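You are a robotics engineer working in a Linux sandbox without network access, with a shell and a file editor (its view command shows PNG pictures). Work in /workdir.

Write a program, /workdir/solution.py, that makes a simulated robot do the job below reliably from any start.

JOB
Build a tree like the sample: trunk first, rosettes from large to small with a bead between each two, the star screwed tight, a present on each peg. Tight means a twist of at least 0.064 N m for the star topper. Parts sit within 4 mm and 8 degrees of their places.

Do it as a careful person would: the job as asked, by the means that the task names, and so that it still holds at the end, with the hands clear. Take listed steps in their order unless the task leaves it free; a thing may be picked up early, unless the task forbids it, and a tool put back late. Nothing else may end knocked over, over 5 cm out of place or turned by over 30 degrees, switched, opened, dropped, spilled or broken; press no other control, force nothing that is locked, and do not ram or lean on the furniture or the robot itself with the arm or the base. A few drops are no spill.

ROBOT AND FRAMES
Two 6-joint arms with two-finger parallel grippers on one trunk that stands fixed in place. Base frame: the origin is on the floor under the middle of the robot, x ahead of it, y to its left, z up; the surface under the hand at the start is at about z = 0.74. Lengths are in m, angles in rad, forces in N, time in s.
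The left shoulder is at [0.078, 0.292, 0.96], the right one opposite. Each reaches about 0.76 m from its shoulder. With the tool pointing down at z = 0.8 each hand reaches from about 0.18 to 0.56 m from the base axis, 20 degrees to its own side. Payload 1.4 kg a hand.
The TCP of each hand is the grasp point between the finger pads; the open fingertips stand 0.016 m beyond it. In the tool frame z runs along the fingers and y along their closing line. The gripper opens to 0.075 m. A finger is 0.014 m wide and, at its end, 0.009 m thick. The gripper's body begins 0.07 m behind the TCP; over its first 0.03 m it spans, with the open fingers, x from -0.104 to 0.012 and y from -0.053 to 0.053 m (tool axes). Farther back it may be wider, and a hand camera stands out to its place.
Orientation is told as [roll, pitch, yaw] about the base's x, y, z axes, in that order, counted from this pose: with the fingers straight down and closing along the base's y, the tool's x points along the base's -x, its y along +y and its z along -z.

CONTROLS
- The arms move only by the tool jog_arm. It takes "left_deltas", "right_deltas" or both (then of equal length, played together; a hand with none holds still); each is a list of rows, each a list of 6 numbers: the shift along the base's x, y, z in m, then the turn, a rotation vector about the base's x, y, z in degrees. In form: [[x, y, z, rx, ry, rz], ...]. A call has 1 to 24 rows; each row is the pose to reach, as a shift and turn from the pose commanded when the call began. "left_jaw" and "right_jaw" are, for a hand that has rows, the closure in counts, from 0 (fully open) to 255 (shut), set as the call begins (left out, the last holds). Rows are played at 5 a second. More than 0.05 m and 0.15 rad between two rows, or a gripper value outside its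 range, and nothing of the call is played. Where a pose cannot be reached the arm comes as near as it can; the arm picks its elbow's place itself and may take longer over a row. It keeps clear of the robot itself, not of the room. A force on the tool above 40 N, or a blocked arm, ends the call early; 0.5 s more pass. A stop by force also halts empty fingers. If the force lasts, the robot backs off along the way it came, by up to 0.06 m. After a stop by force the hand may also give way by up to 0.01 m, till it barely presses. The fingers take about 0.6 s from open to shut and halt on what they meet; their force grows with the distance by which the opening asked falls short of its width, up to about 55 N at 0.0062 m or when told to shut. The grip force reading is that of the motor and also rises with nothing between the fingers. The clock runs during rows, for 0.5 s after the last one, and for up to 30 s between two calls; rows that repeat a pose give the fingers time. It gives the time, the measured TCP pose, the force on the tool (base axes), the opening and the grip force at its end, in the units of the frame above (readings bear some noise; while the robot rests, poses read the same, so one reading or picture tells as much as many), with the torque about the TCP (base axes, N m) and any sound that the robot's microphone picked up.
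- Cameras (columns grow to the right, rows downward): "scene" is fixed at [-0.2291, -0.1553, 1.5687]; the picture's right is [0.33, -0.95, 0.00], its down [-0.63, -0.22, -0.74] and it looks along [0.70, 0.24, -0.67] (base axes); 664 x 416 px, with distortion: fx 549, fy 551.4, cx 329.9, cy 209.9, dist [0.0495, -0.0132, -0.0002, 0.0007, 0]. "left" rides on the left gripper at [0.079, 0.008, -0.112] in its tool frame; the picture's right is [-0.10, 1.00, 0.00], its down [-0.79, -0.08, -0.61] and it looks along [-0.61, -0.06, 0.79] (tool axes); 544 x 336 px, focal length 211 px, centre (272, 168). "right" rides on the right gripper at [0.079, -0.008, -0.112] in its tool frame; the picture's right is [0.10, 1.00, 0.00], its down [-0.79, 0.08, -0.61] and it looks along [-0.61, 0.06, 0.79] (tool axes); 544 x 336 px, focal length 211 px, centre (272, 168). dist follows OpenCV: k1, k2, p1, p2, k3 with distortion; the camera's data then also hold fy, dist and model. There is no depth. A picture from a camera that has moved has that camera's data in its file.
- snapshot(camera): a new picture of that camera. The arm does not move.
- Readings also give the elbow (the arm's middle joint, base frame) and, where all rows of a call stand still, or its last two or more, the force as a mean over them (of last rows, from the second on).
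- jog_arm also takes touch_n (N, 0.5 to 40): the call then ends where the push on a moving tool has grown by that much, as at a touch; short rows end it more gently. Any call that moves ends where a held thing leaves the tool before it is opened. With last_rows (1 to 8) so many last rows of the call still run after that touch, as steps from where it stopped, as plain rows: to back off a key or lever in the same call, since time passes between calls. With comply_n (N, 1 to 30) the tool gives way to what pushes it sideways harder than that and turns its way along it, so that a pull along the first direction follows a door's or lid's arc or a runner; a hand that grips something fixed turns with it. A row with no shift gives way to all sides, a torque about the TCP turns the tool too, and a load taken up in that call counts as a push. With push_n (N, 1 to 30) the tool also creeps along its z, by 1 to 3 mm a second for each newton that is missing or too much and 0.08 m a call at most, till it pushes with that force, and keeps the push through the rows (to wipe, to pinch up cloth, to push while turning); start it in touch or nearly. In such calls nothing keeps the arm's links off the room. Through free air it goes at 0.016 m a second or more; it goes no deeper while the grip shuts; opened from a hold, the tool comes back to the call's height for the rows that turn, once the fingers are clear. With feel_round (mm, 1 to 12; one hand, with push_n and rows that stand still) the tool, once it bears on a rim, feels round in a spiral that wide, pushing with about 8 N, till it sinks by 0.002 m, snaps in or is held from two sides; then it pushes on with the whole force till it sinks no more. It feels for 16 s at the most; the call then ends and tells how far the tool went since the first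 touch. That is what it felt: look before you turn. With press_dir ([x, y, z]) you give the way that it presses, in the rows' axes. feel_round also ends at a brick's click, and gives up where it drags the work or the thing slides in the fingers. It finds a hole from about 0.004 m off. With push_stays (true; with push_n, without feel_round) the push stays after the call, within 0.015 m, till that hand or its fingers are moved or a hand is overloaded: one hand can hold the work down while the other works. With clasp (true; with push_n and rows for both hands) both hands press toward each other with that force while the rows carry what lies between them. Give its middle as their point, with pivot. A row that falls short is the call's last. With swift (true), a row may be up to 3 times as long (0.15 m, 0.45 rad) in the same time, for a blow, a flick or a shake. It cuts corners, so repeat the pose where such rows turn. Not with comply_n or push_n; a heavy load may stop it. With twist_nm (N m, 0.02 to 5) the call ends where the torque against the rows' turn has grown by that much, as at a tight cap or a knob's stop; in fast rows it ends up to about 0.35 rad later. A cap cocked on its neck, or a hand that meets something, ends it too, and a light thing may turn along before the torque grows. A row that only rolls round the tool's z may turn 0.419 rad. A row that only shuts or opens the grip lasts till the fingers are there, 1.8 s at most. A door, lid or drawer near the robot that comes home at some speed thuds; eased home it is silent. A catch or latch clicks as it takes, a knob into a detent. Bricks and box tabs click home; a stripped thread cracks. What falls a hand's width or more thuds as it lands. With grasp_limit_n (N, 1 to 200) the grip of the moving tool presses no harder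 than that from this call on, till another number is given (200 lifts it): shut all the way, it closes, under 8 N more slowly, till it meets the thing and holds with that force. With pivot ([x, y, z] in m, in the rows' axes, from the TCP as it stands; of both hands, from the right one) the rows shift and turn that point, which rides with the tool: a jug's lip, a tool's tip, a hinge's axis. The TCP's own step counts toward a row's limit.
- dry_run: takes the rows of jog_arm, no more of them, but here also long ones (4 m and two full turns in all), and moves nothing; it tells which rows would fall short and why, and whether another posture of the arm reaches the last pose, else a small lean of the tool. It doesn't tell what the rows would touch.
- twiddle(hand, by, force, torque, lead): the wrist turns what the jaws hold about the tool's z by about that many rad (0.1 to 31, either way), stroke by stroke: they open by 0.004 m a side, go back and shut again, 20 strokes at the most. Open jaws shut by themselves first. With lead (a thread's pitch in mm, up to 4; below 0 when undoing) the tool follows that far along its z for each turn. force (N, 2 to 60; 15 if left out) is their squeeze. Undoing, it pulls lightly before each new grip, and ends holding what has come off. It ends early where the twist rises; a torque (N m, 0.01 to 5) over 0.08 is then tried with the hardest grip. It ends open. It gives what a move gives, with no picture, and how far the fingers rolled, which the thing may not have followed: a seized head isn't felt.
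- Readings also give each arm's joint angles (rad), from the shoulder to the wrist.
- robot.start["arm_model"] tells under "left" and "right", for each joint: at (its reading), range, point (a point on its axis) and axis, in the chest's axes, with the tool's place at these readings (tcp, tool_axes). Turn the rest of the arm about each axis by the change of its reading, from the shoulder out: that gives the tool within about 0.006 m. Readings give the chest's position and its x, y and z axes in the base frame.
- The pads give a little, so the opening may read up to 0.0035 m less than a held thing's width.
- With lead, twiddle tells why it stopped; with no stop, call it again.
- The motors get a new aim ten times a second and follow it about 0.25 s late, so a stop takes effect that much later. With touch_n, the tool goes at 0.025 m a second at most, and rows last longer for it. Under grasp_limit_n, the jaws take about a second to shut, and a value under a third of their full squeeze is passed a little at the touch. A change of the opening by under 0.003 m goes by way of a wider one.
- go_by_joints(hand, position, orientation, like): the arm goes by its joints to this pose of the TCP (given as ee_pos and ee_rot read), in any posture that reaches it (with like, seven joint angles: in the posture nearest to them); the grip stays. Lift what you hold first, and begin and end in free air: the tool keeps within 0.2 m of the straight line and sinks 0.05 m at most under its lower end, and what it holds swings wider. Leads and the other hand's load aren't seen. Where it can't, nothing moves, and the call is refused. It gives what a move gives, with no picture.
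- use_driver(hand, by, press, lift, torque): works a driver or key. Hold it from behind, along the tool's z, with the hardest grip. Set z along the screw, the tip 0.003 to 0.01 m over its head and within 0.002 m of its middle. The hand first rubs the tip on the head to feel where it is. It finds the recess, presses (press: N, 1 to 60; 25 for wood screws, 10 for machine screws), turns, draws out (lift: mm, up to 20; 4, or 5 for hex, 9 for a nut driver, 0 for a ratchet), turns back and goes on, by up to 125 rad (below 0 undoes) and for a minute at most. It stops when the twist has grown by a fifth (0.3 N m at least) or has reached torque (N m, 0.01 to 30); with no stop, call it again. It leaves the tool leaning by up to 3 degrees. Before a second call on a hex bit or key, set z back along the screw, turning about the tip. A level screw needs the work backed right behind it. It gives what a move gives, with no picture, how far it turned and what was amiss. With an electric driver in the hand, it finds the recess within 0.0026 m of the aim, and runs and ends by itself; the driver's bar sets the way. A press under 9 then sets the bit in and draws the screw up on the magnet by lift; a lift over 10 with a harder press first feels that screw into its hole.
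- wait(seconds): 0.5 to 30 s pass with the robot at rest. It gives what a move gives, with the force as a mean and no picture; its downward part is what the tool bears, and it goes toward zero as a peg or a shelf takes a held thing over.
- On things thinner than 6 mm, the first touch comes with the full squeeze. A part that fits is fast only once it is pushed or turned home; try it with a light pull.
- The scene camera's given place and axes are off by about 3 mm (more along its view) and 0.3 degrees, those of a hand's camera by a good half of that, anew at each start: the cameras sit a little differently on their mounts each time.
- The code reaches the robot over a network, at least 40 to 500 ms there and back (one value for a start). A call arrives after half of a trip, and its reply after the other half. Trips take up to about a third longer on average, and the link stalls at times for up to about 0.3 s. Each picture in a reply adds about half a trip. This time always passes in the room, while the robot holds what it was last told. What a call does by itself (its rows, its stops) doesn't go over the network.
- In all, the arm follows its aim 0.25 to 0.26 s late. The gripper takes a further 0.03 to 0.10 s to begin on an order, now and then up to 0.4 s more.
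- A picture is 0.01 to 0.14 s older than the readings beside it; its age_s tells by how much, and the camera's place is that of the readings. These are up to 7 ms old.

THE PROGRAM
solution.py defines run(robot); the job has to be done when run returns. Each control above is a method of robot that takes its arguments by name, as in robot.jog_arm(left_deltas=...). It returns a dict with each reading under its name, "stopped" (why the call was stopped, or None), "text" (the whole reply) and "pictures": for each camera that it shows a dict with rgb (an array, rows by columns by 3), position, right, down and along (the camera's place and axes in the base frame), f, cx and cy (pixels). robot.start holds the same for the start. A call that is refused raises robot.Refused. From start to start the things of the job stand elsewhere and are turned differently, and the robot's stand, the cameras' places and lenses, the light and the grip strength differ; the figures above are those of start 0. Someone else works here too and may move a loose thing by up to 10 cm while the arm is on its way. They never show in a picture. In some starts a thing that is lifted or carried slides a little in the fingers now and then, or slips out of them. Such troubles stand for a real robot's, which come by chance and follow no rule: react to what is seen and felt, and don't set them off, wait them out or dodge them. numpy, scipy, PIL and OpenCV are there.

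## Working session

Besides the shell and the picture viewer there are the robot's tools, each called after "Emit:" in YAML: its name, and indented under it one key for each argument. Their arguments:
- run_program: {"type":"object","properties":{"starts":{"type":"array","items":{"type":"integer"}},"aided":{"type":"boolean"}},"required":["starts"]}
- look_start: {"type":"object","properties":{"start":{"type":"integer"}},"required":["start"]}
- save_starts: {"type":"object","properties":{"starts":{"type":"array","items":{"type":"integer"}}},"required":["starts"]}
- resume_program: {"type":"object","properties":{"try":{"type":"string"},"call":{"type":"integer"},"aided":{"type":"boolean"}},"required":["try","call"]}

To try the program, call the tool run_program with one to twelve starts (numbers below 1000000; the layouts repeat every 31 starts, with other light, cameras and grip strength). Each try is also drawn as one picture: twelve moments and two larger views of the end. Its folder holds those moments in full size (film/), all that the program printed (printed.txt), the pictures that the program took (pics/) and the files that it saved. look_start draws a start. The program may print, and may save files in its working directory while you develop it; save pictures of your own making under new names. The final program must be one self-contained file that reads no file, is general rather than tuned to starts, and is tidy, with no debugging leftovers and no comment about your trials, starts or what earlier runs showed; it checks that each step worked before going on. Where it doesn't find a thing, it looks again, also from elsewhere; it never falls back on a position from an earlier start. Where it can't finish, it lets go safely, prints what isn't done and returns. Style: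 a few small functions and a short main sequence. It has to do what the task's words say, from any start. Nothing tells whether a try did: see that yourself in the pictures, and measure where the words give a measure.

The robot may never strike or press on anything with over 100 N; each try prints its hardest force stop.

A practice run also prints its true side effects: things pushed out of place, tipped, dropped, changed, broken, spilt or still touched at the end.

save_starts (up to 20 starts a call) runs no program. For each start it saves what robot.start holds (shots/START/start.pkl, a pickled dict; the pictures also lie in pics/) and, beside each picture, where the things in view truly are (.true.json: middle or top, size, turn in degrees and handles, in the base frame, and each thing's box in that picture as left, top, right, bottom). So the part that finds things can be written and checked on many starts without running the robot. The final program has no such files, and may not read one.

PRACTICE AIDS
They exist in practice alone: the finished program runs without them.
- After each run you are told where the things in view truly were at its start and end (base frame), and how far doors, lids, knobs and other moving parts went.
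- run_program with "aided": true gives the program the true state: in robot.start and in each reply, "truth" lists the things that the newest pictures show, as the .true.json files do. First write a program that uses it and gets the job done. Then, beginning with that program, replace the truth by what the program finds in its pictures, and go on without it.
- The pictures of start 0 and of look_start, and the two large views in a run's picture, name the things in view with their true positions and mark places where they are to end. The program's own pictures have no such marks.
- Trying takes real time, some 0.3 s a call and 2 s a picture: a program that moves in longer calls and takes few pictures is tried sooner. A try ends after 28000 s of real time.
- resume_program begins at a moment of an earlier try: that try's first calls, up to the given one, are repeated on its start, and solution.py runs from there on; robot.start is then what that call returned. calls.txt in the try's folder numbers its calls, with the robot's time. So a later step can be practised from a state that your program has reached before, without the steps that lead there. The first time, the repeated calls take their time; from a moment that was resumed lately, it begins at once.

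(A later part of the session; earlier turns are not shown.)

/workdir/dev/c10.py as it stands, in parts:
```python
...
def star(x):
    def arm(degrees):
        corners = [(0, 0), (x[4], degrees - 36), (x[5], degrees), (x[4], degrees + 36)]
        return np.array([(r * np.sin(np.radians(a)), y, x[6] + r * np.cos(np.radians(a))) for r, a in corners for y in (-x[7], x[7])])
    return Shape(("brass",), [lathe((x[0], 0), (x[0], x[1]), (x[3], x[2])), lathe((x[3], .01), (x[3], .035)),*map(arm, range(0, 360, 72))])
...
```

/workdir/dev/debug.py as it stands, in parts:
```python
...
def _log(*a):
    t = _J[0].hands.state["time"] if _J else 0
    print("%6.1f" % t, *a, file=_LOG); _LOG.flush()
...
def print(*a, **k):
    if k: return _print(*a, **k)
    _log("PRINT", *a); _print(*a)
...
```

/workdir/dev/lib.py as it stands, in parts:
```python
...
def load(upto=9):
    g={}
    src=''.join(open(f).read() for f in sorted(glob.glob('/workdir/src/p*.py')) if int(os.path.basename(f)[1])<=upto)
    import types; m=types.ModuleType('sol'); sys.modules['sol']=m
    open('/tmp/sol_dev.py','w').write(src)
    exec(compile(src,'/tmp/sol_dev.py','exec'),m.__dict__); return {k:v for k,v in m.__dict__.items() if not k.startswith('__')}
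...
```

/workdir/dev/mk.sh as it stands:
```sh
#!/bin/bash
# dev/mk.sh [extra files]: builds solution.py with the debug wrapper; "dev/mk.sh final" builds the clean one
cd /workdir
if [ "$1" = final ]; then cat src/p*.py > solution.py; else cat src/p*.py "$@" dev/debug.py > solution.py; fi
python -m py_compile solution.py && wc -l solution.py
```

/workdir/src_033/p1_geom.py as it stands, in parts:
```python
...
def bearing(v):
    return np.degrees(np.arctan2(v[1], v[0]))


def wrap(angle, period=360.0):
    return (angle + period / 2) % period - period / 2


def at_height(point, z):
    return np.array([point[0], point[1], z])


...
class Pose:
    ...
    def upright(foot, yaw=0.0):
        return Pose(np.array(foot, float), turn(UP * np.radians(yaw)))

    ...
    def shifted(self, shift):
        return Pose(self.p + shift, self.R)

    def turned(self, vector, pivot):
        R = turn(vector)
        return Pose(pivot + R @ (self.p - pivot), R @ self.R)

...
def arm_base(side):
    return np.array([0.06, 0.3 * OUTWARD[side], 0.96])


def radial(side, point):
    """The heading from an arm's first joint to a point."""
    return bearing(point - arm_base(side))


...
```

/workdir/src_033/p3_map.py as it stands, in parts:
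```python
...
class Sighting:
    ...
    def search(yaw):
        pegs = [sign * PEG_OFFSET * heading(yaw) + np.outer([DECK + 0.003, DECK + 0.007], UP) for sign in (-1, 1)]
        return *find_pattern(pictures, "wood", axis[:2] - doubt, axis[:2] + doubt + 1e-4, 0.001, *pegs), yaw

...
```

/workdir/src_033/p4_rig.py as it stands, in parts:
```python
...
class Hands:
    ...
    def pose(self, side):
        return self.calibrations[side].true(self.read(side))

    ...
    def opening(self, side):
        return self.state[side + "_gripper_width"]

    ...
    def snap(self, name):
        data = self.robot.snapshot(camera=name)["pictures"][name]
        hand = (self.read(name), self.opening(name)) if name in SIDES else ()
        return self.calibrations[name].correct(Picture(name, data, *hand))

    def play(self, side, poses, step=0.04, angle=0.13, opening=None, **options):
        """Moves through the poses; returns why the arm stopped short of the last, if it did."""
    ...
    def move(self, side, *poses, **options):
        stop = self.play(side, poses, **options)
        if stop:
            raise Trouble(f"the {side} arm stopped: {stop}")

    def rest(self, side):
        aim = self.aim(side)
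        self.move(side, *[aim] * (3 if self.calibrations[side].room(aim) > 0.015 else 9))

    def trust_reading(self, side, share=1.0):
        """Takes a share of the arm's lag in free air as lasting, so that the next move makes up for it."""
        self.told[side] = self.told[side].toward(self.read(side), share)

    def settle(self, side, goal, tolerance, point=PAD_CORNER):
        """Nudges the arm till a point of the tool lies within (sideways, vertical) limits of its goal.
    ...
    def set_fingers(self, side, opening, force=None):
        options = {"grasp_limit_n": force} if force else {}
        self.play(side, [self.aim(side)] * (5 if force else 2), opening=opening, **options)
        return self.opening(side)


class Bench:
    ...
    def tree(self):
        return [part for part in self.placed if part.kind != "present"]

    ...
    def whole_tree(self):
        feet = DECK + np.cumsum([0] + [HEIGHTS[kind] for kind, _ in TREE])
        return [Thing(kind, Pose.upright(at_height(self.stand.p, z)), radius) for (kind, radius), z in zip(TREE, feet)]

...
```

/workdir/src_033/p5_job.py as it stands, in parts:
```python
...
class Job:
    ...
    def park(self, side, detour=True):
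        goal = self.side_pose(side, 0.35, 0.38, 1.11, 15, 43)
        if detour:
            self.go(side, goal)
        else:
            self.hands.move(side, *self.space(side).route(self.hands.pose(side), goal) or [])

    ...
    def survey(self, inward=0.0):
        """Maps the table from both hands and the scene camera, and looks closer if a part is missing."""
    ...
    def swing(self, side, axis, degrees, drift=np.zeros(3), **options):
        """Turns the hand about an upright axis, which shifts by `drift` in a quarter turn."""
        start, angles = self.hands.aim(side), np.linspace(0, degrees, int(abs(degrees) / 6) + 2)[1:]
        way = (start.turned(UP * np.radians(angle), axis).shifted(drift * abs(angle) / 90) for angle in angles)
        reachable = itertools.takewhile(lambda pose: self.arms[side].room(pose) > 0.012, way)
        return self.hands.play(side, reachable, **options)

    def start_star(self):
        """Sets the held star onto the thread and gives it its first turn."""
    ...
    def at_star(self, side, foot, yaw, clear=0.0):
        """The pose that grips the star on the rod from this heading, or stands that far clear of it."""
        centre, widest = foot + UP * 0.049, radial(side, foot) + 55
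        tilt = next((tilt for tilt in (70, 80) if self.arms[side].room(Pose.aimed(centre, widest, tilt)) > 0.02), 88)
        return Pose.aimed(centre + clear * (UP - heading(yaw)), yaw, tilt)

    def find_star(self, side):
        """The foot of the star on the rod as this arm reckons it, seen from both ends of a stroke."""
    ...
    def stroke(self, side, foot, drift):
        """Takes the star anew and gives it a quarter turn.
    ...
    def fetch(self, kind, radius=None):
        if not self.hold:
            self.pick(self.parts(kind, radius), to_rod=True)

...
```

```bash
cd /workdir && cat > dev/y3.py <<'E'
"star angle against the stand over the last strokes"
import sys,re,glob
rows=[]
for f in glob.glob('/workdir/runs/01[789]_start*/log.txt')+glob.glob('/workdir/runs/02*_start*/log.txt')+glob.glob('/workdir/runs/03*_start*/log.txt'):
    S=[]
    for l in open(f):
        m=re.search(r'stroke (\w+) plate (\S+) w (\S+) Tz (\S+) .*(\[\(.*\)\])',l)
        if m:
            t={a:(c,y) for a,c,y,_ in eval(m[5])}
            if len(t)==2: S.append((m[1][0],(t['star'][1]-t['tree'][1])%360,t['tree'][1],m[4],m[3]))
    if len(S)>10:
        n=int(f.split('start')[1].split('/')[0])
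        rows.append((n%31,f.split('/')[3],' | '.join('%s rel %3.0f st %4.0f Tz %5s w%2s'%s for s in S[-3:])))
for r in sorted(rows): print(*r)
E
python dev/y3.py
```

```text
0 017_start0 F rel 347 st  -82 Tz   0.0 w48 | T rel 309 st  -85 Tz -0.07 w10 | T rel 310 st  -86 Tz -0.03 w10
0 030_start186 F rel  16 st  -88 Tz -0.01 w10 | T rel 310 st  -89 Tz -0.09 w48 | T rel 313 st  -92 Tz -0.02 w48
1 017_start1 F rel 346 st  -95 Tz  0.06 w48 | T rel 300 st  -96 Tz  0.01 w10 | T rel 303 st  -99 Tz -0.12 w10
1 029_start156 F rel 348 st  -98 Tz  0.03 w48 | T rel 304 st -100 Tz -0.09 w10 | T rel 305 st -103 Tz -0.05 w10
2 018_start33 F rel 347 st   91 Tz  0.05 w48 | T rel 303 st   89 Tz -0.06 w10 | T rel 303 st   87 Tz -0.14 w10
2 030_start188 F rel 348 st   90 Tz   0.0 w48 | T rel 303 st   89 Tz  0.04 w10 | T rel 304 st   87 Tz -0.16 w10
3 018_start34 F rel 108 st  -92 Tz   0.0 w48 | T rel  66 st  -93 Tz  -0.1 w10 | T rel  63 st  -97 Tz -0.08 w10
3 030_start189 F rel 109 st  -90 Tz  0.02 w48 | T rel  61 st  -90 Tz  0.02 w10 | T rel  63 st  -93 Tz  -0.1 w10
4 018_start35 F rel 158 st  -83 Tz  0.02 w48 | T rel 112 st  -84 Tz -0.06 w10 | T rel 114 st  -88 Tz -0.07 w10
4 030_start190 F rel 158 st  -83 Tz  0.04 w48 | T rel 113 st  -85 Tz -0.09 w10 | T rel 115 st  -89 Tz -0.15 w10
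5 021_start67 F rel 199 st  -90 Tz  0.03 w10 | T rel 115 st  -91 Tz -0.07 w48 | T rel 119 st  -96 Tz -0.15 w 9
5 031_start191 F rel 197 st  -89 Tz  0.06 w10 | T rel 116 st  -90 Tz -0.14 w48 | T rel 119 st  -96 Tz -0.11 w 9
5 031_start222 F rel 197 st  -89 Tz  0.04 w 9 | T rel 117 st  -91 Tz -0.02 w48 | T rel 120 st  -96 Tz  -0.1 w10
5 032_start191 F rel 197 st  -89 Tz  0.08 w10 | T rel 117 st  -91 Tz -0.09 w48 | T rel 116 st  -93 Tz  -0.1 w 9
5 032_start222 F rel 199 st  -90 Tz -0.02 w10 | T rel 116 st  -91 Tz -0.13 w48 | T rel 117 st  -95 Tz -0.08 w 9
5 032_start253 F rel 197 st  -89 Tz  0.06 w10 | T rel 116 st  -90 Tz -0.08 w48 | T rel 116 st  -91 Tz -0.03 w10
5 033_start222 F rel 195 st  -87 Tz  0.01 w10 | T rel 116 st  -88 Tz -0.11 w48 | T rel 116 st  -91 Tz -0.08 w10
5 033_start284 F rel 196 st  -88 Tz   0.0 w10 | T rel 117 st  -89 Tz -0.03 w48 | T rel 120 st  -91 Tz  -0.1 w48
5 033_start315 F rel 195 st  -87 Tz  0.04 w10 | T rel 116 st  -91 Tz   0.0 w48 | T rel 118 st  -95 Tz -0.08 w10
5 033_start346 F rel 201 st  -93 Tz  0.06 w10 | T rel 115 st  -96 Tz  0.06 w48 | T rel 118 st -101 Tz -0.16 w10
5 033_start377 F rel 201 st  -92 Tz  0.03 w 9 | T rel 115 st  -94 Tz -0.06 w48 | T rel 118 st  -98 Tz -0.12 w10
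5 033_start408 F rel 193 st  -86 Tz  0.08 w 9 | T rel 116 st  -87 Tz -0.08 w48 | T rel 119 st  -91 Tz -0.11 w48
6 021_start68 F rel 158 st  -91 Tz  0.04 w48 | T rel 112 st  -92 Tz -0.04 w10 | T rel 115 st  -96 Tz  -0.1 w 9
6 030_start192 F rel 158 st  -91 Tz   0.0 w48 | T rel 113 st  -92 Tz -0.02 w10 | T rel 114 st  -95 Tz -0.02 w10
6 031_start223 F rel 158 st  -91 Tz  0.06 w48 | T rel 114 st  -93 Tz -0.14 w 9 | T rel 114 st  -96 Tz  0.02 w10
7 018_start38 F rel 177 st  -88 Tz  0.05 w48 | T rel 133 st  -89 Tz -0.02 w10 | T rel 136 st  -93 Tz -0.09 w10
7 021_start69 F rel 197 st  -89 Tz  0.08 w10 | T rel 133 st  -92 Tz -0.03 w48 | T rel 135 st  -95 Tz  -0.1 w48
7 030_start193 F rel 203 st  -96 Tz  0.01 w10 | T rel 132 st  -99 Tz -0.02 w48 | T rel 135 st -103 Tz -0.13 w48
8 018_start39 F rel 339 st  -89 Tz -0.02 w48 | T rel 294 st  -91 Tz -0.04 w10 | T rel 294 st  -92 Tz -0.01 w10
8 030_start194 F rel 340 st  -90 Tz  0.04 w48 | T rel 294 st  -91 Tz -0.02 w10 | T rel 296 st  -93 Tz -0.01 w10
9 018_start40 F rel 168 st  -90 Tz  0.01 w48 | T rel 127 st  -90 Tz -0.12 w10 | T rel 124 st  -92 Tz -0.06 w10
9 029_start164 F rel 200 st  -94 Tz -0.02 w10 | T rel 124 st  -96 Tz -0.02 w48 | T rel 126 st  -99 Tz -0.09 w48
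10 018_start41 F rel 349 st  -90 Tz  0.06 w48 | T rel 305 st  -91 Tz -0.08 w 9 | T rel 307 st  -95 Tz -0.07 w10
10 021_start72 F rel 349 st  -90 Tz  0.01 w48 | T rel 305 st  -92 Tz  -0.1 w10 | T rel 305 st  -93 Tz -0.09 w10
10 030_start196 F rel 349 st  -89 Tz  0.02 w48 | T rel 306 st  -91 Tz -0.07 w10 | T rel 309 st  -95 Tz  -0.1 w10
11 018_start42 F rel 156 st  -88 Tz  0.03 w48 | T rel 111 st  -90 Tz -0.03 w10 | T rel 114 st  -95 Tz -0.09 w10
11 030_start197 F rel 158 st  -89 Tz  0.05 w48 | T rel 111 st  -90 Tz  0.02 w10 | T rel 112 st  -93 Tz -0.01 w10
12 018_start43 F rel 172 st  -83 Tz  0.03 w48 | T rel 128 st  -86 Tz   0.0 w10 | T rel 129 st  -89 Tz -0.07 w10
12 030_start198 F rel 187 st  -81 Tz  0.11 w10 | T rel 126 st  -83 Tz  -0.1 w48 | T rel 129 st  -87 Tz -0.15 w48
13 017_start13 F rel 338 st  -91 Tz -0.02 w48 | T rel 295 st  -93 Tz -0.09 w10 | T rel 295 st  -95 Tz -0.07 w10
13 030_start199 F rel 340 st  -92 Tz  0.03 w48 | T rel 293 st  -93 Tz -0.02 w10 | T rel 294 st  -96 Tz -0.12 w10
14 018_start45 F rel 345 st  -92 Tz  0.05 w48 | T rel 301 st  -94 Tz  0.02 w10 | T rel 302 st  -96 Tz  0.02 w10
14 021_start76 F rel 347 st  -93 Tz  0.06 w48 | T rel 300 st  -93 Tz  0.04 w10 | T rel 302 st  -96 Tz -0.01 w10
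14 029_start76 F rel 346 st  -92 Tz  0.04 w48 | T rel 301 st  -93 Tz -0.03 w10 | T rel 301 st  -95 Tz -0.04 w10
14 031_start200 F rel 345 st  -92 Tz  0.06 w48 | T rel 300 st  -94 Tz -0.01 w10 | T rel 301 st  -96 Tz -0.05 w10
15 018_start46 F rel 157 st  -79 Tz  0.01 w48 | T rel 112 st  -81 Tz -0.06 w10 | T rel 112 st  -83 Tz -0.03 w10
15 030_start201 F rel 157 st  -78 Tz  0.01 w48 | T rel 113 st  -80 Tz -0.02 w10 | T rel 114 st  -82 Tz -0.05 w10
16 021_start78 F rel 282 st  -91 Tz  0.09 w48 | T rel 261 st  -92 Tz  0.01 w10 | T rel 265 st  -97 Tz -0.07 w 9
16 029_start78 F rel   5 st  -86 Tz  0.03 w10 | T rel 306 st  -89 Tz -0.09 w48 | T rel 308 st  -93 Tz -0.06 w48
17 019_start48 F rel 172 st  -96 Tz  0.03 w48 | T rel 125 st  -97 Tz -0.03 w10 | T rel 127 st -100 Tz -0.11 w10
17 031_start203 F rel 170 st  -95 Tz  0.04 w48 | T rel 126 st  -97 Tz -0.01 w 9 | T rel 128 st -100 Tz -0.07 w10
18 017_start18 F rel 251 st  -93 Tz   0.1 w10 | T rel 208 st  -95 Tz  -0.1 w48 | T rel 212 st -100 Tz -0.11 w48
18 021_start80 F rel 252 st  -94 Tz  0.05 w10 | T rel 207 st  -95 Tz -0.07 w48 | T rel 208 st  -98 Tz -0.07 w48
18 029_start173 F rel 254 st  -95 Tz  0.06 w10 | T rel 201 st  -96 Tz -0.09 w48 | T rel 204 st -100 Tz -0.03 w48
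18 031_start204 F rel 255 st  -96 Tz  0.03 w10 | T rel 206 st  -97 Tz -0.07 w48 | T rel 208 st -100 Tz -0.05 w48
19 019_start50 F rel 172 st   79 Tz  0.01 w48 | T rel 128 st   78 Tz -0.09 w10 | T rel 130 st   74 Tz -0.15 w10
19 029_start174 F rel 173 st   78 Tz  0.07 w48 | T rel 127 st   77 Tz -0.02 w10 | T rel 130 st   73 Tz  -0.1 w10
20 019_start51 F rel   8 st  -83 Tz  0.04 w 9 | T rel 305 st  -85 Tz -0.04 w48 | T rel 309 st  -90 Tz -0.09 w48
20 031_start206 F rel  15 st  -89 Tz  0.03 w10 | T rel 304 st  -91 Tz -0.09 w48 | T rel 307 st  -94 Tz -0.12 w48
21 019_start52 F rel 157 st  -86 Tz  0.06 w48 | T rel  93 st  -88 Tz -0.07 w10 | T rel  92 st  -90 Tz -0.07 w10
21 031_start207 F rel 156 st  -84 Tz -0.01 w48 | T rel 109 st  -85 Tz  0.02 w10 | T rel 111 st  -88 Tz -0.01 w10
22 019_start53 F rel 166 st  -91 Tz  0.02 w48 | T rel 120 st  -92 Tz -0.05 w 9 | T rel 121 st  -95 Tz  0.03 w10
22 029_start177 F rel 165 st  -91 Tz  0.04 w48 | T rel 119 st  -92 Tz  0.04 w10 | T rel 124 st  -95 Tz -0.07 w10
23 019_start54 F rel 163 st  -93 Tz  0.04 w48 | T rel 119 st  -95 Tz -0.02 w10 | T rel 120 st  -98 Tz -0.03 w10
23 031_start209 F rel 162 st  -92 Tz  0.03 w48 | T rel 118 st  -94 Tz -0.03 w10 | T rel 120 st  -98 Tz -0.04 w10
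24 019_start55 F rel 330 st  -79 Tz  0.03 w48 | T rel 284 st  -80 Tz -0.07 w10 | T rel 286 st  -84 Tz  0.01 w10
24 029_start179 F rel 330 st  -79 Tz  0.04 w48 | T rel 284 st  -80 Tz -0.07 w10 | T rel 287 st  -86 Tz -0.07 w10
25 019_start56 F rel 151 st  -76 Tz  0.02 w48 | T rel 109 st  -76 Tz -0.09 w10 | T rel 107 st  -79 Tz -0.02 w10
25 031_start211 F rel 153 st  -77 Tz -0.01 w48 | T rel 106 st  -77 Tz   0.0 w10 | T rel 107 st  -80 Tz -0.03 w10
26 019_start57 F rel 354 st  -93 Tz  0.03 w48 | T rel 308 st  -94 Tz -0.06 w10 | T rel 311 st  -99 Tz -0.11 w 9
26 021_start88 F rel 348 st  -89 Tz  0.02 w48 | T rel 308 st  -91 Tz  -0.1 w 9 | T rel 311 st  -96 Tz -0.09 w10
26 029_start181 F rel 353 st  -93 Tz  0.05 w48 | T rel 308 st  -95 Tz   0.0 w10 | T rel 310 st  -99 Tz  0.02 w10
27 019_start58 F rel  73 st  -90 Tz  0.07 w10 | T rel  48 st  -92 Tz -0.05 w48 | T rel  50 st  -95 Tz  -0.1 w48
27 021_start89 F rel  73 st  -90 Tz  0.07 w10 | T rel  47 st  -92 Tz -0.08 w48 | T rel  49 st  -95 Tz -0.07 w48
27 031_start213 F rel  73 st  -90 Tz  0.04 w10 | T rel  48 st  -90 Tz -0.11 w48 | T rel  49 st  -93 Tz  -0.1 w48
28 021_start90 F rel 160 st  -87 Tz  0.08 w48 | T rel 114 st  -88 Tz -0.06 w10 | T rel 117 st  -94 Tz -0.06 w10
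28 029_start183 F rel 160 st  -87 Tz -0.01 w48 | T rel 114 st  -88 Tz -0.08 w10 | T rel 115 st  -90 Tz -0.03 w10
29 021_start60 F rel 339 st  -91 Tz  0.03 w48 | T rel 286 st  -92 Tz -0.03 w10 | T rel 288 st  -95 Tz  0.05 w10
29 029_start184 F rel 338 st  -90 Tz  0.05 w48 | T rel 293 st  -91 Tz  0.02 w10 | T rel 295 st  -94 Tz -0.03 w10
30 021_start61 F rel 198 st   87 Tz   0.0 w 9 | T rel 131 st   86 Tz -0.08 w48 | T rel 134 st   83 Tz  -0.1 w48
30 031_start216 F rel 201 st   84 Tz -0.02 w10 | T rel 132 st   83 Tz -0.09 w48 | T rel 133 st   81 Tz -0.11 w48
```

```bash
cd /workdir && grep -n -E "stroke|FOUND" runs/033_start284/log.txt | tail -5 | cut -c1-200; n=$(grep -n -E "stroke" runs/033_start284/log.txt | tail -3 | head -1 | cut -d: -f1); sed -n "$((n-2)),$((n+32))p" runs/033_start284/log.txt | cut -c1-220; grep SURVEY runs/033_start284/log.txt | cut -c1-80;  tail -n +640 runs/033_start284/calls.txt | head -5 | cut -c1-200
```

```text
1061:1180.8 stroke False plate -73 w 10 Tz 0.06 strain [-0.4, 0.0] drift [0.5, 2.3] [('tree', [0.607, 0.011, 0.868], -88.0, 0), ('star', [0.607, 0.011, 1.02], -72.0, 0)]
1068:1196.6 stroke False plate 17 w 48 Tz 0.04 strain [0.9, 0.7] drift [0.2, 2.3] [('tree', [0.607, 0.011, 0.868], -88.0, 0), ('star', [0.607, 0.011, 1.019], -162.0, 0)]
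1074:1213.0 stroke False plate -72 w 10 Tz 0.0 strain [-0.5, -0.2] drift [0.9, 2.8] [('tree', [0.607, 0.011, 0.868], -88.0, 0), ('star', [0.607, 0.011, 1.019], 108.0, 0)]
1081:1228.1 stroke True plate 27 w 48 Tz -0.03 strain [0.0, 0.0] drift [0.6, 2.7] [('tree', [0.605, 0.012, 0.868], -89.0, 0), ('star', [0.605, 0.012, 1.019], 28.0, 0)]
1091:1239.2 stroke True plate 26 w 48 Tz -0.1 strain [0.0, 0.0] drift [0.6, 2.7] [('tree', [0.606, 0.013, 0.868], -91.0, 0), ('star', [0.606, 0.013, 1.019], 29.0, 0)]
1211.9       play 678 l at [609.4, -3.4, 1029.1] yt -73 80 lag [-0.4, 0.0, -1.2] w 75.0 F [-1.9, -0.3, -0.3] Tz 0.02 
1213.0       play 679 l at [602.4, 22.7, 1055.2] yt -72 80 lag [2.3, 0.4, -5.2] w 75.0 F [2.0, -1.0, -0.3] Tz -0.01 
1213.0 stroke False plate -72 w 10 Tz 0.0 strain [-0.5, -0.2] drift [0.9, 2.8] [('tree', [0.607, 0.011, 0.868], -88.0, 0), ('star', [0.607, 0.011, 1.019], 108.0, 0)]
1216.9       play 680 l at [619.5, 13.2, 1029.6] yt 18 80 lag [0.6, 0.7, -0.8] w 75.0 F [-0.6, 1.8, 0.2] Tz 0.07 
1220.3       play 681 l at [619.4, 13.1, 1027.2] yt 18 80 lag [0.6, 0.5, -3.2] w 47.9 F [-1.2, 0.6, 1.4] Tz -0.01 
1220.3 CALL 682 jog_arm stopped: stopped in row 15 (left hand): the torque grew by the amount asked; the commanded pose is now the measured one heard: None []
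1225.7       play 682 l at [611.2, -4.3, 1026.3] yt -63 80 lag [0.0, 0.0, 0.0] w 47.9 F [0.1, 0.0, 0.0] Tz -0.03 stopped in row 15 (left hand): the torque grew by the amount asked; the commanded pose is now the measured 
1226.9       play 683 l at [611.3, -4.2, 1026.2] yt -63 80 lag [0.0, -0.0, -0.1] w 75.1 F [0.9, -0.9, 0.2] Tz 0.01 
1228.1       play 684 l at [598.8, 19.8, 1058.1] yt -63 80 lag [1.1, -1.7, -2.2] w 75.1 F [3.0, -1.6, 0.6] Tz -0.02 
1228.1 stroke True plate 27 w 48 Tz -0.03 strain [0.0, 0.0] drift [0.6, 2.7] [('tree', [0.605, 0.012, 0.868], -89.0, 0), ('star', [0.605, 0.012, 1.019], 28.0, 0)]
1230.1       play 685 l at [614.1, -2.9, 1034.4] yt -63 80 lag [2.4, 2.5, 4.0] w 75.1 F [2.1, -0.5, 1.0] Tz -0.02 
1230.9       play 686 l at [610.9, -5.5, 1026.4] yt -63 80 lag [-0.6, -0.2, -3.9] w 75.1 F [1.5, -0.7, 0.0] Tz -0.02 
1231.7       play 687 l at [610.7, -5.7, 1026.5] yt -63 80 lag [-0.7, -0.4, -3.8] w 75.1 F [-3.1, 1.4, -1.0] Tz 0.0 
1232.5       play 688 l at [611.7, -5.2, 1030.3] yt -63 80 lag [0.2, 0.1, -0.0] w 75.1 F [-0.4, -0.1, 0.4] Tz 0.01 
1235.9       play 689 l at [610.6, -5.8, 1029.5] yt -63 80 lag [-0.7, -0.6, -0.9] w 48.0 F [-1.2, -0.2, -0.4] Tz 0.02 
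1235.9 CALL 690 jog_arm stopped: stopped in row 2 (left hand): the torque grew by the amount asked; the commanded pose is now the measured one heard: None []
1236.8       play 690 l at [611.6, -4.5, 1029.9] yt -64 80 lag [0.0, 0.0, 0.0] w 48.0 F [2.8, -0.6, -0.3] Tz -0.1 stopped in row 2 (left hand): the torque grew by the amount asked; the commanded pose is now the measured 
1238.0       play 691 l at [611.3, -4.7, 1029.6] yt -64 80 lag [-0.2, -0.2, -0.3] w 75.0 F [1.1, -0.4, -1.0] Tz -0.02 
1239.2       play 692 l at [598.5, 21.0, 1058.5] yt -64 80 lag [0.6, -0.5, -1.9] w 75.0 F [1.3, -1.3, 0.4] Tz -0.03 
1239.2 stroke True plate 26 w 48 Tz -0.1 strain [0.0, 0.0] drift [0.6, 2.7] [('tree', [0.606, 0.013, 0.868], -91.0, 0), ('star', [0.606, 0.013, 1.019], 29.0, 0)]
1243.3       play 693 l at [268.2, 149.4, 1023.8] yt -5 8 lag [0.0, -0.7, 0.4] w 75.0 F [1.1, 1.0, 1.3] Tz 0.04 
1244.5       play 694 l at [268.0, 149.1, 1023.8] yt -5 8 lag [-0.2, -1.0, 0.4] w 75.0 F [0.0, 0.0, 0.4] Tz 0.03 
1246.8       play 696 r at [268.2, -150.1, 1022.9] yt 5 8 lag [-0.0, 0.2, -0.6] w 75.0 F [-0.2, -1.5, -0.2] Tz 0.01 
1249.2       play 697 r at [268.2, -150.1, 1022.9] yt 5 8 lag [-0.0, 0.1, -0.6] w 75.0 F [-1.5, -0.6, -1.1] Tz -0.01 
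1250.9       play 699 l at [344.6, 170.6, 1043.7] yt -15 33 lag [-0.3, 1.9, -0.6] w 75.0 F [0.5, -0.7, -0.1] Tz 0.03 
1252.1       play 700 l at [344.5, 170.4, 1043.7] yt -15 33 lag [-0.4, 1.7, -0.6] w 75.0 F [1.1, -0.4, 0.0] Tz 0.02 
1253.9       play 702 r at [345.4, -167.3, 1045.1] yt 15 33 lag [0.5, 1.4, 0.8] w 75.0 F [1.1, 1.3, 1.6] Tz -0.04 
1255.1       play 703 r at [345.9, -168.2, 1045.1] yt 15 33 lag [0.9, 0.5, 0.8] w 75.0 F [-0.3, -0.3, -0.1] Tz 0.02 
1257.2       play 705 l at [321.6, 360.2, 1033.3] yt 8 22 lag [-0.5, -0.1, -0.3] w 75.0 F [-0.3, -2.1, -0.7] Tz -0.02 
1258.4       play 706 l at [321.1, 359.8, 1033.2] yt 8 22 lag [-1.0, -0.5, -0.4] w 75.0 F [0.4, -1.6, -1.2] Tz -0.01 
1260.3       play 708 r at [322.0, -360.2, 1034.4] yt -8 22 lag [-0.2, 0.0, 0.8] w 75.0 F [0.4, 0.6, -0.1] Tz -0.05 
1261.5       play 709 r at [321.9, -360.2, 1034.5] yt -8 22 lag [-0.2, 0.0, 0.9] w 75.0 F [-0.5, -0.3, -0.4] Tz 0.02 
1261.5 SURVEY 128 True [595.4, 10.5, 995.5] yaw 89.0 [('pr', 14, 582, 182), ('pr', 14, 559, -179)]
1269.9       play 712 l at [578.8, 185.5, 805.7] yt -12 25 lag [2.2, 2.3, 0.0] w 50.9 F [-2.2, 0.1, -0.3] Tz -0.03 
1271.7       play 713 l at [578.8, 184.3, 805.8] yt -12 25 lag [2.2, 1.1, 0.1] w 50.9 F [0.5, -0.2, -0.8] Tz 0.02 
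  19.4 SURVEY 7 True [604.9, 10.5, 995.5] yaw 94.0 [('tr', 15, 490, -106), ('be'
1261.5 SURVEY 128 True [595.4, 10.5, 995.5] yaw 89.0 [('pr', 14, 582, 182), ('pr
640 1108.2 s jog_arm
641 1109.4 s jog_arm
642 1113.2 s jog_arm
643 1116.6 s jog_arm
644 1122.5 s jog_arm
```

```bash
cd /workdir && cat > dev/y4.py <<'E'

def restore(robot, run, foot, plate):
    import pickle
    job=Job(robot); cal=pickle.load(open(f'/workdir/runs/{run}/debug.pkl','rb'))[2]
    for n,c in job.hands.calibrations.items(): c.set(cal[n],[])
    B=job.bench; B.stand=Pose.upright(at_height(foot,ROD_TOP),90); B.sample=B.stand.p+[.33,0,0]; B.wall=.5
    B.placed=B.whole_tree(); B.placed[-1].pose=Pose.upright(foot,plate)
    return job
def run(robot):
    foot=np.array(FOOT); job=restore(robot,'033_start284',foot,-72); H=job.hands; side='left'
    H.snap('scene')
    def tr(tag):
        t={t['name']:t for t in H.state.get('truth',[])}; a,b=t['star topper'],t['tree stand']
        _log('TR %-8s hand %.1f aim %.1f star %.0f stand %.0f rel %.0f'%(tag,H.pose(side).yaw,H.aim(side).yaw,a['yaw'],b['yaw'],(a['yaw']-b['yaw'])%360),'T',H.state[side+'_wrist_torque'],'F',H.state[side+'_wrist_force'],b['centre'][:2],b['tilt'],'w %.1f'%(H.opening(side)*1e3),H.state.get('heard'))
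    goal=job.at_star(side,foot,18)
    clear=[job.at_star(side,foot,a,.03) for a in np.linspace(H.aim(side).yaw,18,4)]
    H.move(side,*clear,clear[-1],goal.shifted(UP*.008),goal,angle=.145); H.settle(side,goal,(.0015,.002),np.zeros(3))
    H.set_fingers(side,0,GRIP_FORCE); tr('grip'); _log([t for t in H.state['truth'] if 'star' in t['name']])
    job.swing(side,foot,-62,np.array([.0006,.0027,0])); tr('swung')
    def steps(d,n):
        for k in range(n):
            p=H.aim(side).turned(UP*np.radians(d),foot); H.play(side,[p,p,p,p]); tr('%+d'%d)
    steps(-1.5,22)
    H.set_fingers(side,FULL_OPENING); tr('open'); H.trust_reading(side); H.rest(side); tr('rest')
    H.set_fingers(side,0,GRIP_FORCE); tr('grip')
    steps(1.5,16); steps(-1.5,20)
    H.set_fingers(side,FULL_OPENING); tr('open')
E
grep -E "FOUND" runs/033_start284/log.txt | tail -1; python - <<'E'
import numpy as np
E
sed -i '1i FOOT=[0.6069,0.0095,0.9885]' dev/y4.py; sed -n 1,1080p runs/033_start284/log.txt | grep -A1 "FOUND" | tail -2 | cut -c1-150
```

```text
1132.3 FOUND STAR left [-0.3, -2.5, -7.2]
1132.3 FOUND STAR left [-0.3, -2.5, -7.2]
1134.6       play 653 l at [618.8, 11.6, 1031.8] yt 17 80 lag [-0.0, -0.8, 1.4] w 74.9 F [-1.0, 1.8, -0.5] Tz 0.03 
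```

```bash
cd /workdir && sed -i '1s/.*/FOOT=[0.6046,0.0080,0.9883]/' dev/y4.py && dev/mk.sh dev/y4.py
```

```text
1756 solution.py
```

Emit:
resume_program:
  try: "033_start284"
  call: 679
  aided: true

```text
start 284: the program ran to its end; ended at 1342 s after 68 calls; force stops 0; side effects: rt star is still touched; picture: runs/034_start284/film.png
truly, at the start (base frame, m): tree stand middle [0.612, 0.012, 0.868], turned -86.0 degrees; tree trunk middle [0.499, -0.105, 0.754], turned -95.0 degrees; paper rosette middle [0.706, 0.245, 0.749], turned -105.0 degrees; spacer bead middle [0.482, 0.154, 0.748], turned 16.0 degrees; paper rosette middle [0.723, -0.218, 0.749], turned -67.0 degrees; spacer bead middle [0.486, 0.084, 0.748], turned -90.0 degrees; paper rosette middle [0.521, 0.372, 0.749], turned -147.0 degrees; spacer bead middle [0.505, -0.04, 0.748], turned -180.0 degrees; paper rosette middle [0.561, -0.317, 0.749], turned -113.0 degrees; spacer bead middle [0.466, 0.036, 0.748], turned -102.0 degrees; paper rosette middle [0.5, 0.245, 0.749], turned -89.0 degrees; spacer bead middle [0.432, -0.052, 0.748], turned -86.0 degrees; paper rosette middle [0.474, -0.186, 0.749], turned -112.0 degrees; round present middle [0.722, 0.055, 0.755], turned -88.0 degrees; round present middle [0.729, -0.005, 0.755], turned -100.0 degrees; star topper middle [0.447, -0.359, 0.774], turned 51.0 degrees
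truly, at the end (base frame, m): tree stand middle [0.65, 0.012, 0.87], turned -109.0 degrees; tree trunk middle [0.647, 0.013, 0.776], turned -120.0 degrees; paper rosette middle [0.647, 0.013, 0.799], turned -162.0 degrees; spacer bead middle [0.648, 0.013, 0.817], turned -27.0 degrees; paper rosette middle [0.648, 0.012, 0.834], turned -63.0 degrees; spacer bead middle [0.652, 0.011, 0.921], turned -95.0 degrees; paper rosette middle [0.65, 0.012, 0.869], turned 151.0 degrees; spacer bead middle [0.65, 0.012, 0.886], turned 151.0 degrees; paper rosette middle [0.651, 0.011, 0.904], turned -86.0 degrees; spacer bead middle [0.653, 0.011, 0.956], turned -120.0 degrees; paper rosette middle [0.653, 0.011, 0.938], turned -132.0 degrees; spacer bead middle [0.649, 0.012, 0.851], turned -74.0 degrees; paper rosette middle [0.654, 0.01, 0.973], turned -120.0 degrees; round present middle [0.568, -0.178, 0.755], turned -97.0 degrees; round present middle [0.586, 0.185, 0.755], turned -91.0 degrees; star topper middle [0.656, 0.01, 1.025], turned 80.0 degrees
```

```bash
cd /workdir; grep -E "TR |star topper|Trace|Error" runs/034_start284/log.txt | cut -c1-250
```

```text
1248.1 TR grip     hand 18.7 aim 18.0 star 79 stand -109 rel 188 T [0.05, 0.01, -0.01] F [-0.8, 0.2, -1.0] [0.645, 0.014] 0 w 0.0 None
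1248.1 [{'name': 'star topper', 'centre': [0.645, 0.014, 1.023], 'size': [0.049, 0.024, 0.069], 'yaw': 79.0, 'tilt': 0, 'foot_top_z': [0.989, 1.058]}]
1251.0 TR swung    hand -43.3 aim -44.0 star 79 stand -109 rel 188 T [-0.01, 0.02, 0.03] F [-0.9, 0.5, -0.4] [0.645, 0.014] 0 w 0.0 None
1252.4 TR -1       hand -44.6 aim -45.5 star 79 stand -109 rel 188 T [-0.02, -0.04, 0.02] F [-0.4, 0.5, 0.4] [0.645, 0.014] 0 w 0.0 None
1253.8 TR -1       hand -46.0 aim -47.0 star 79 stand -109 rel 188 T [-0.01, 0.0, -0.01] F [-0.4, 0.1, 0.7] [0.645, 0.014] 0 w 0.0 None
1255.2 TR -1       hand -47.6 aim -48.5 star 79 stand -109 rel 188 T [0.01, -0.02, 0.02] F [-1.3, 0.1, -0.2] [0.645, 0.014] 0 w 0.0 None
1256.5 TR -1       hand -48.9 aim -50.0 star 79 stand -109 rel 188 T [-0.01, -0.05, 0.0] F [-1.0, -0.1, 0.4] [0.645, 0.014] 0 w 0.0 None
1258.0 TR -1       hand -50.5 aim -51.5 star 79 stand -109 rel 188 T [0.04, 0.03, 0.0] F [-1.4, 0.5, -0.6] [0.645, 0.014] 0 w 0.0 None
1259.3 TR -1       hand -52.1 aim -53.0 star 79 stand -109 rel 188 T [0.02, -0.01, -0.03] F [-0.6, 0.1, -1.1] [0.645, 0.014] 0 w 0.0 None
1260.8 TR -1       hand -53.5 aim -54.5 star 79 stand -109 rel 188 T [-0.02, -0.04, 0.01] F [-0.7, 0.0, -0.4] [0.645, 0.014] 0 w 0.0 None
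1262.1 TR -1       hand -55.2 aim -56.0 star 79 stand -109 rel 188 T [0.0, 0.03, 0.0] F [-1.2, -0.3, 0.5] [0.645, 0.014] 0 w 0.0 None
1263.5 TR -1       hand -56.5 aim -57.5 star 79 stand -109 rel 188 T [-0.01, 0.01, 0.02] F [-1.1, 0.3, -0.8] [0.645, 0.014] 0 w 0.0 None
1264.9 TR -1       hand -58.0 aim -59.0 star 79 stand -109 rel 188 T [-0.01, -0.02, 0.02] F [-0.2, -0.6, 0.5] [0.645, 0.014] 0 w 0.0 None
1266.3 TR -1       hand -59.7 aim -60.5 star 79 stand -109 rel 188 T [0.0, -0.03, 0.01] F [-1.7, 0.5, -0.3] [0.645, 0.014] 0 w 0.0 None
1267.7 TR -1       hand -61.4 aim -62.0 star 79 stand -109 rel 188 T [-0.01, -0.03, 0.0] F [-1.1, 0.0, 0.1] [0.645, 0.014] 0 w 0.0 None
1269.1 TR -1       hand -62.8 aim -63.5 star 79 stand -109 rel 188 T [0.03, -0.03, -0.01] F [0.6, -0.5, 0.9] [0.645, 0.014] 0 w 0.0 None
1270.5 TR -1       hand -64.2 aim -65.0 star 79 stand -109 rel 188 T [-0.01, 0.02, 0.0] F [-0.1, 0.9, -0.5] [0.645, 0.014] 0 w 0.0 None
1271.9 TR -1       hand -65.8 aim -66.5 star 79 stand -109 rel 188 T [0.01, 0.0, -0.01] F [-2.1, 0.0, -0.1] [0.645, 0.014] 0 w 0.0 None
1273.3 TR -1       hand -67.0 aim -68.0 star 79 stand -109 rel 188 T [0.0, 0.03, -0.02] F [-0.4, 0.1, 1.2] [0.645, 0.014] 0 w 0.0 None
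1274.7 TR -1       hand -68.8 aim -69.5 star 79 stand -109 rel 188 T [0.03, 0.0, -0.01] F [-1.2, -0.3, -0.3] [0.645, 0.014] 0 w 0.0 None
1276.1 TR -1       hand -69.9 aim -71.0 star 79 stand -109 rel 188 T [-0.01, 0.0, 0.01] F [-0.2, 0.3, -0.5] [0.645, 0.014] 0 w 0.0 None
1277.5 TR -1       hand -71.5 aim -72.5 star 79 stand -109 rel 188 T [0.02, 0.0, 0.01] F [-0.8, -0.1, -0.5] [0.645, 0.014] 0 w 0.0 None
1278.9 TR -1       hand -72.9 aim -74.0 star 79 stand -109 rel 188 T [0.01, 0.01, 0.01] F [-1.7, 0.0, -0.6] [0.645, 0.014] 0 w 0.0 None
1280.3 TR -1       hand -74.5 aim -75.5 star 79 stand -109 rel 188 T [-0.02, 0.01, 0.01] F [-0.7, -0.7, 0.1] [0.645, 0.014] 0 w 0.0 None
1281.7 TR -1       hand -76.1 aim -77.0 star 79 stand -109 rel 188 T [0.03, 0.0, -0.01] F [-1.5, 0.1, -0.2] [0.645, 0.014] 0 w 0.0 None
1283.1 TR open     hand -77.2 aim -77.0 star 79 stand -109 rel 188 T [0.06, 0.01, 0.0] F [-0.9, 0.5, 0.4] [0.65, 0.012] 2 w 74.9 None
1284.3 TR rest     hand -77.2 aim -77.2 star 79 stand -109 rel 188 T [-0.05, -0.01, 0.01] F [-0.8, -0.2, 0.7] [0.65, 0.012] 2 w 74.9 None
1290.3 TR grip     hand -76.3 aim -77.2 star 84 stand -109 rel 193 T [-0.01, 0.01, -0.02] F [-0.5, -0.4, 0.3] [0.645, 0.014] 0 w 0.0 None
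1291.7 TR +1       hand -74.9 aim -75.7 star 84 stand -109 rel 193 T [0.02, -0.01, -0.03] F [1.0, 0.5, -0.5] [0.645, 0.014] 0 w 0.0 None
1293.1 TR +1       hand -73.5 aim -74.2 star 84 stand -109 rel 193 T [0.0, 0.02, 0.01] F [1.1, -0.3, -0.9] [0.645, 0.014] 0 w 0.0 None
1294.5 TR +1       hand -72.1 aim -72.7 star 84 stand -109 rel 193 T [0.02, 0.03, -0.04] F [1.3, -0.3, -0.6] [0.645, 0.014] 0 w 0.0 None
1295.9 TR +1       hand -70.4 aim -71.2 star 84 stand -109 rel 193 T [0.02, 0.0, 0.0] F [0.6, 1.4, -0.7] [0.645, 0.014] 0 w 0.0 None
1297.2 TR +1       hand -68.8 aim -69.7 star 84 stand -109 rel 193 T [0.0, 0.0, -0.02] F [1.0, -0.3, -0.1] [0.645, 0.014] 0 w 0.0 None
1298.7 TR +1       hand -67.5 aim -68.2 star 84 stand -109 rel 193 T [0.01, 0.03, -0.03] F [1.5, -1.0, 1.0] [0.645, 0.014] 0 w 0.0 None
1300.0 TR +1       hand -65.8 aim -66.7 star 84 stand -109 rel 193 T [0.01, 0.01, -0.02] F [-0.4, 0.6, -0.1] [0.645, 0.014] 0 w 0.0 None
1301.4 TR +1       hand -64.3 aim -65.2 star 84 stand -109 rel 193 T [0.03, 0.01, 0.0] F [1.4, 0.4, -0.3] [0.645, 0.014] 0 w 0.0 None
1302.8 TR +1       hand -62.8 aim -63.7 star 84 stand -109 rel 193 T [0.0, -0.01, 0.0] F [1.0, 0.0, 1.4] [0.645, 0.014] 0 w 0.0 None
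1304.2 TR +1       hand -61.3 aim -62.2 star 84 stand -109 rel 193 T [0.02, 0.0, 0.01] F [0.5, -0.2, 0.2] [0.645, 0.014] 0 w 0.0 None
1305.6 TR +1       hand -59.8 aim -60.7 star 84 stand -109 rel 193 T [0.01, -0.01, 0.03] F [0.7, 0.4, -0.2] [0.645, 0.014] 0 w 0.0 None
1307.0 TR +1       hand -58.3 aim -59.2 star 84 stand -109 rel 193 T [-0.01, -0.01, 0.02] F [0.7, -0.3, 0.0] [0.645, 0.014] 0 w 0.0 None
1308.4 TR +1       hand -57.0 aim -57.7 star 84 stand -109 rel 193 T [0.03, 0.01, 0.02] F [-0.1, -0.9, 0.6] [0.645, 0.014] 0 w 0.0 None
1309.8 TR +1       hand -55.5 aim -56.2 star 84 stand -109 rel 193 T [0.01, 0.01, -0.04] F [1.3, -0.6, -0.6] [0.645, 0.014] 0 w 0.0 None
1311.2 TR +1       hand -53.7 aim -54.7 star 84 stand -109 rel 193 T [-0.01, -0.03, -0.01] F [0.5, -0.4, -0.2] [0.645, 0.014] 0 w 0.0 None
1312.6 TR +1       hand -52.2 aim -53.2 star 84 stand -109 rel 193 T [0.02, 0.04, 0.01] F [0.6, -1.2, -0.1] [0.645, 0.014] 0 w 0.0 None
1314.0 TR -1       hand -53.8 aim -54.7 star 84 stand -109 rel 193 T [0.03, 0.01, 0.03] F [-0.8, 0.8, -0.9] [0.645, 0.014] 0 w 0.0 None
1315.4 TR -1       hand -55.1 aim -56.2 star 84 stand -109 rel 193 T [0.02, 0.0, -0.01] F [0.0, 0.4, 0.6] [0.645, 0.014] 0 w 0.0 None
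1316.8 TR -1       hand -56.6 aim -57.7 star 84 stand -109 rel 193 T [-0.03, -0.02, 0.03] F [-1.6, 1.5, -0.2] [0.645, 0.014] 0 w 0.0 None
1318.2 TR -1       hand -58.1 aim -59.2 star 84 stand -109 rel 193 T [-0.02, 0.01, 0.04] F [-0.3, 0.0, 0.2] [0.645, 0.014] 0 w 0.0 None
1319.6 TR -1       hand -59.3 aim -60.7 star 84 stand -109 rel 193 T [0.01, -0.01, 0.03] F [-1.7, -0.1, 0.0] [0.645, 0.014] 0 w 0.0 None
1321.0 TR -1       hand -61.0 aim -62.2 star 84 stand -109 rel 193 T [0.04, 0.0, 0.02] F [-1.0, -0.2, -0.2] [0.645, 0.014] 0 w 0.0 None
1322.4 TR -1       hand -62.4 aim -63.7 star 84 stand -109 rel 193 T [-0.03, 0.01, 0.01] F [-1.2, -0.2, 0.3] [0.645, 0.014] 0 w 0.0 None
1323.8 TR -1       hand -64.1 aim -65.2 star 84 stand -109 rel 193 T [-0.01, -0.02, 0.02] F [-0.3, 0.0, 0.6] [0.645, 0.014] 0 w 0.0 None
1325.2 TR -1       hand -65.6 aim -66.7 star 84 stand -109 rel 193 T [0.01, -0.02, 0.01] F [-0.6, -0.6, 0.9] [0.645, 0.014] 0 w 0.0 None
1326.6 TR -1       hand -67.0 aim -68.2 star 84 stand -109 rel 193 T [0.0, 0.0, 0.02] F [-0.6, 0.3, -0.3] [0.645, 0.014] 0 w 0.0 None
1328.0 TR -1       hand -68.4 aim -69.7 star 84 stand -109 rel 193 T [0.0, 0.0, 0.05] F [-1.5, 0.7, -0.3] [0.645, 0.014] 0 w 0.0 None
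1329.3 TR -1       hand -70.0 aim -71.2 star 84 stand -109 rel 193 T [-0.02, 0.0, -0.04] F [-1.5, 0.4, -0.1] [0.645, 0.014] 0 w 0.0 None
1330.8 TR -1       hand -71.8 aim -72.7 star 84 stand -109 rel 193 T [0.02, 0.01, -0.02] F [-0.8, -0.4, -0.8] [0.645, 0.014] 0 w 0.0 None
1332.1 TR -1       hand -73.1 aim -74.2 star 84 stand -109 rel 193 T [-0.03, -0.02, 0.0] F [-0.5, -0.2, 0.1] [0.645, 0.014] 0 w 0.0 None
1333.5 TR -1       hand -74.7 aim -75.7 star 84 stand -109 rel 193 T [0.03, -0.02, 0.01] F [-0.7, 1.1, -0.4] [0.645, 0.014] 0 w 0.0 None
1334.9 TR -1       hand -76.1 aim -77.2 star 84 stand -109 rel 193 T [0.03, 0.0, 0.01] F [0.0, 0.1, -0.3] [0.645, 0.014] 0 w 0.0 None
1336.3 TR -1       hand -77.7 aim -78.7 star 84 stand -109 rel 193 T [0.01, -0.03, 0.0] F [-1.0, 0.8, -0.4] [0.645, 0.014] 0 w 0.0 None
1337.7 TR -1       hand -79.3 aim -80.2 star 84 stand -109 rel 193 T [-0.03, 0.0, 0.06] F [-0.6, 1.0, 0.4] [0.645, 0.014] 0 w 0.0 None
1339.1 TR -1       hand -80.5 aim -81.7 star 84 stand -109 rel 193 T [0.02, -0.02, -0.02] F [-0.4, -0.4, 0.8] [0.645, 0.014] 0 w 0.0 None
1340.5 TR -1       hand -82.0 aim -83.2 star 84 stand -109 rel 193 T [0.0, -0.02, 0.03] F [-0.8, -0.8, -0.5] [0.645, 0.014] 0 w 0.0 None
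1341.9 TR open     hand -83.5 aim -83.2 star 80 stand -109 rel 189 T [0.03, -0.01, 0.02] F [-1.8, 0.8, 0.5] [0.65, 0.012] 2 w 75.0 None
```

```bash
cd /workdir && cat > dev/y4.py <<'E'

def run(robot):
    job=Job(robot); H=job.hands; B=job.bench; job.survey()
    B.placed=B.whole_tree()[:-1]
    job.fetch("star"); job.start_star()
    side=min(SIDES,key=lambda side: np.linalg.norm(B.stand.p-arm_base(side))); job.park(OTHER[side])
    drift,strain=np.zeros(3),np.zeros(3)
    for count in range(30):
        if count%9==0 or np.linalg.norm(strain)>.0035: foot=job.find_star(side)
        stopped,strain=job.stroke(side,foot,drift); drift=drift+.7*strain
        if stopped and count>15: break
    foot=job.find_star(side); star=B.tree[-1]; H.snap('scene')
    def tr(tag):
        t={t['name']:t for t in H.state.get('truth',[])}; a,b=t['star topper'],t['tree stand']
        _log('TR %-8s hand %.1f aim %.1f star %.0f stand %.0f rel %.0f'%(tag,H.pose(side).yaw,H.aim(side).yaw,a['yaw'],b['yaw'],(a['yaw']-b['yaw'])%360),'Tz',H.state[side+'_wrist_torque'][2],'F',H.state[side+'_wrist_force'],b['centre'][:2],b['tilt'],'w %.1f'%(H.opening(side)*1e3),H.state.get('heard') or '')
    def grip():
        middle=radial(side,foot); yaw=middle+wrap(bearing(star.pose.R[:,0])-middle,90); goal=job.at_star(side,foot,yaw)
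        clear=[job.at_star(side,foot,a,.03) for a in np.linspace(H.aim(side).yaw,yaw,4)]
        H.move(side,*clear,clear[-1],goal.shifted(UP*.008),goal,angle=.145); H.settle(side,goal,(.0015,.002),np.zeros(3)); tr('near')
        H.set_fingers(side,0,GRIP_FORCE); tr('grip')
    def release():
        w=H.opening(side); end=H.pose(side); H.set_fingers(side,FULL_OPENING); tr('open')
        H.move(side,job.at_star(side,foot,end.yaw,.03),step=.015); tr('away'); star.pose=Pose.upright(star.pose.p,end.yaw+(90 if w>.03 else 0))
    def steps(d,n):
        for k in range(n):
            p=H.aim(side).turned(UP*np.radians(d),foot); H.play(side,[p,p]); H.play(side,[p,p,p]); tr('%+.1f'%d)
    def test():
        grip(); steps(1,9); job.swing(side,foot,16); tr('loose')
    _log('TRIAL one stop'); test()
    _log('TRIAL ramp'); job.swing(side,foot,-12); tr('swung'); steps(-1,20); release(); test()
    _log('TRIAL two stops'); job.swing(side,foot,-60,twist_nm=TWIST); tr('stop'); release(); grip(); job.swing(side,foot,-40,twist_nm=TWIST); tr('stop'); release(); test()
    _log('TRIAL stop and press'); job.swing(side,foot,-60,twist_nm=TWIST); tr('stop'); steps(-2,3); release(); test()
    job.swing(side,foot,-60,twist_nm=TWIST); tr('stop'); release()
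E
dev/mk.sh dev/y4.py
```

```text
1761 solution.py
```

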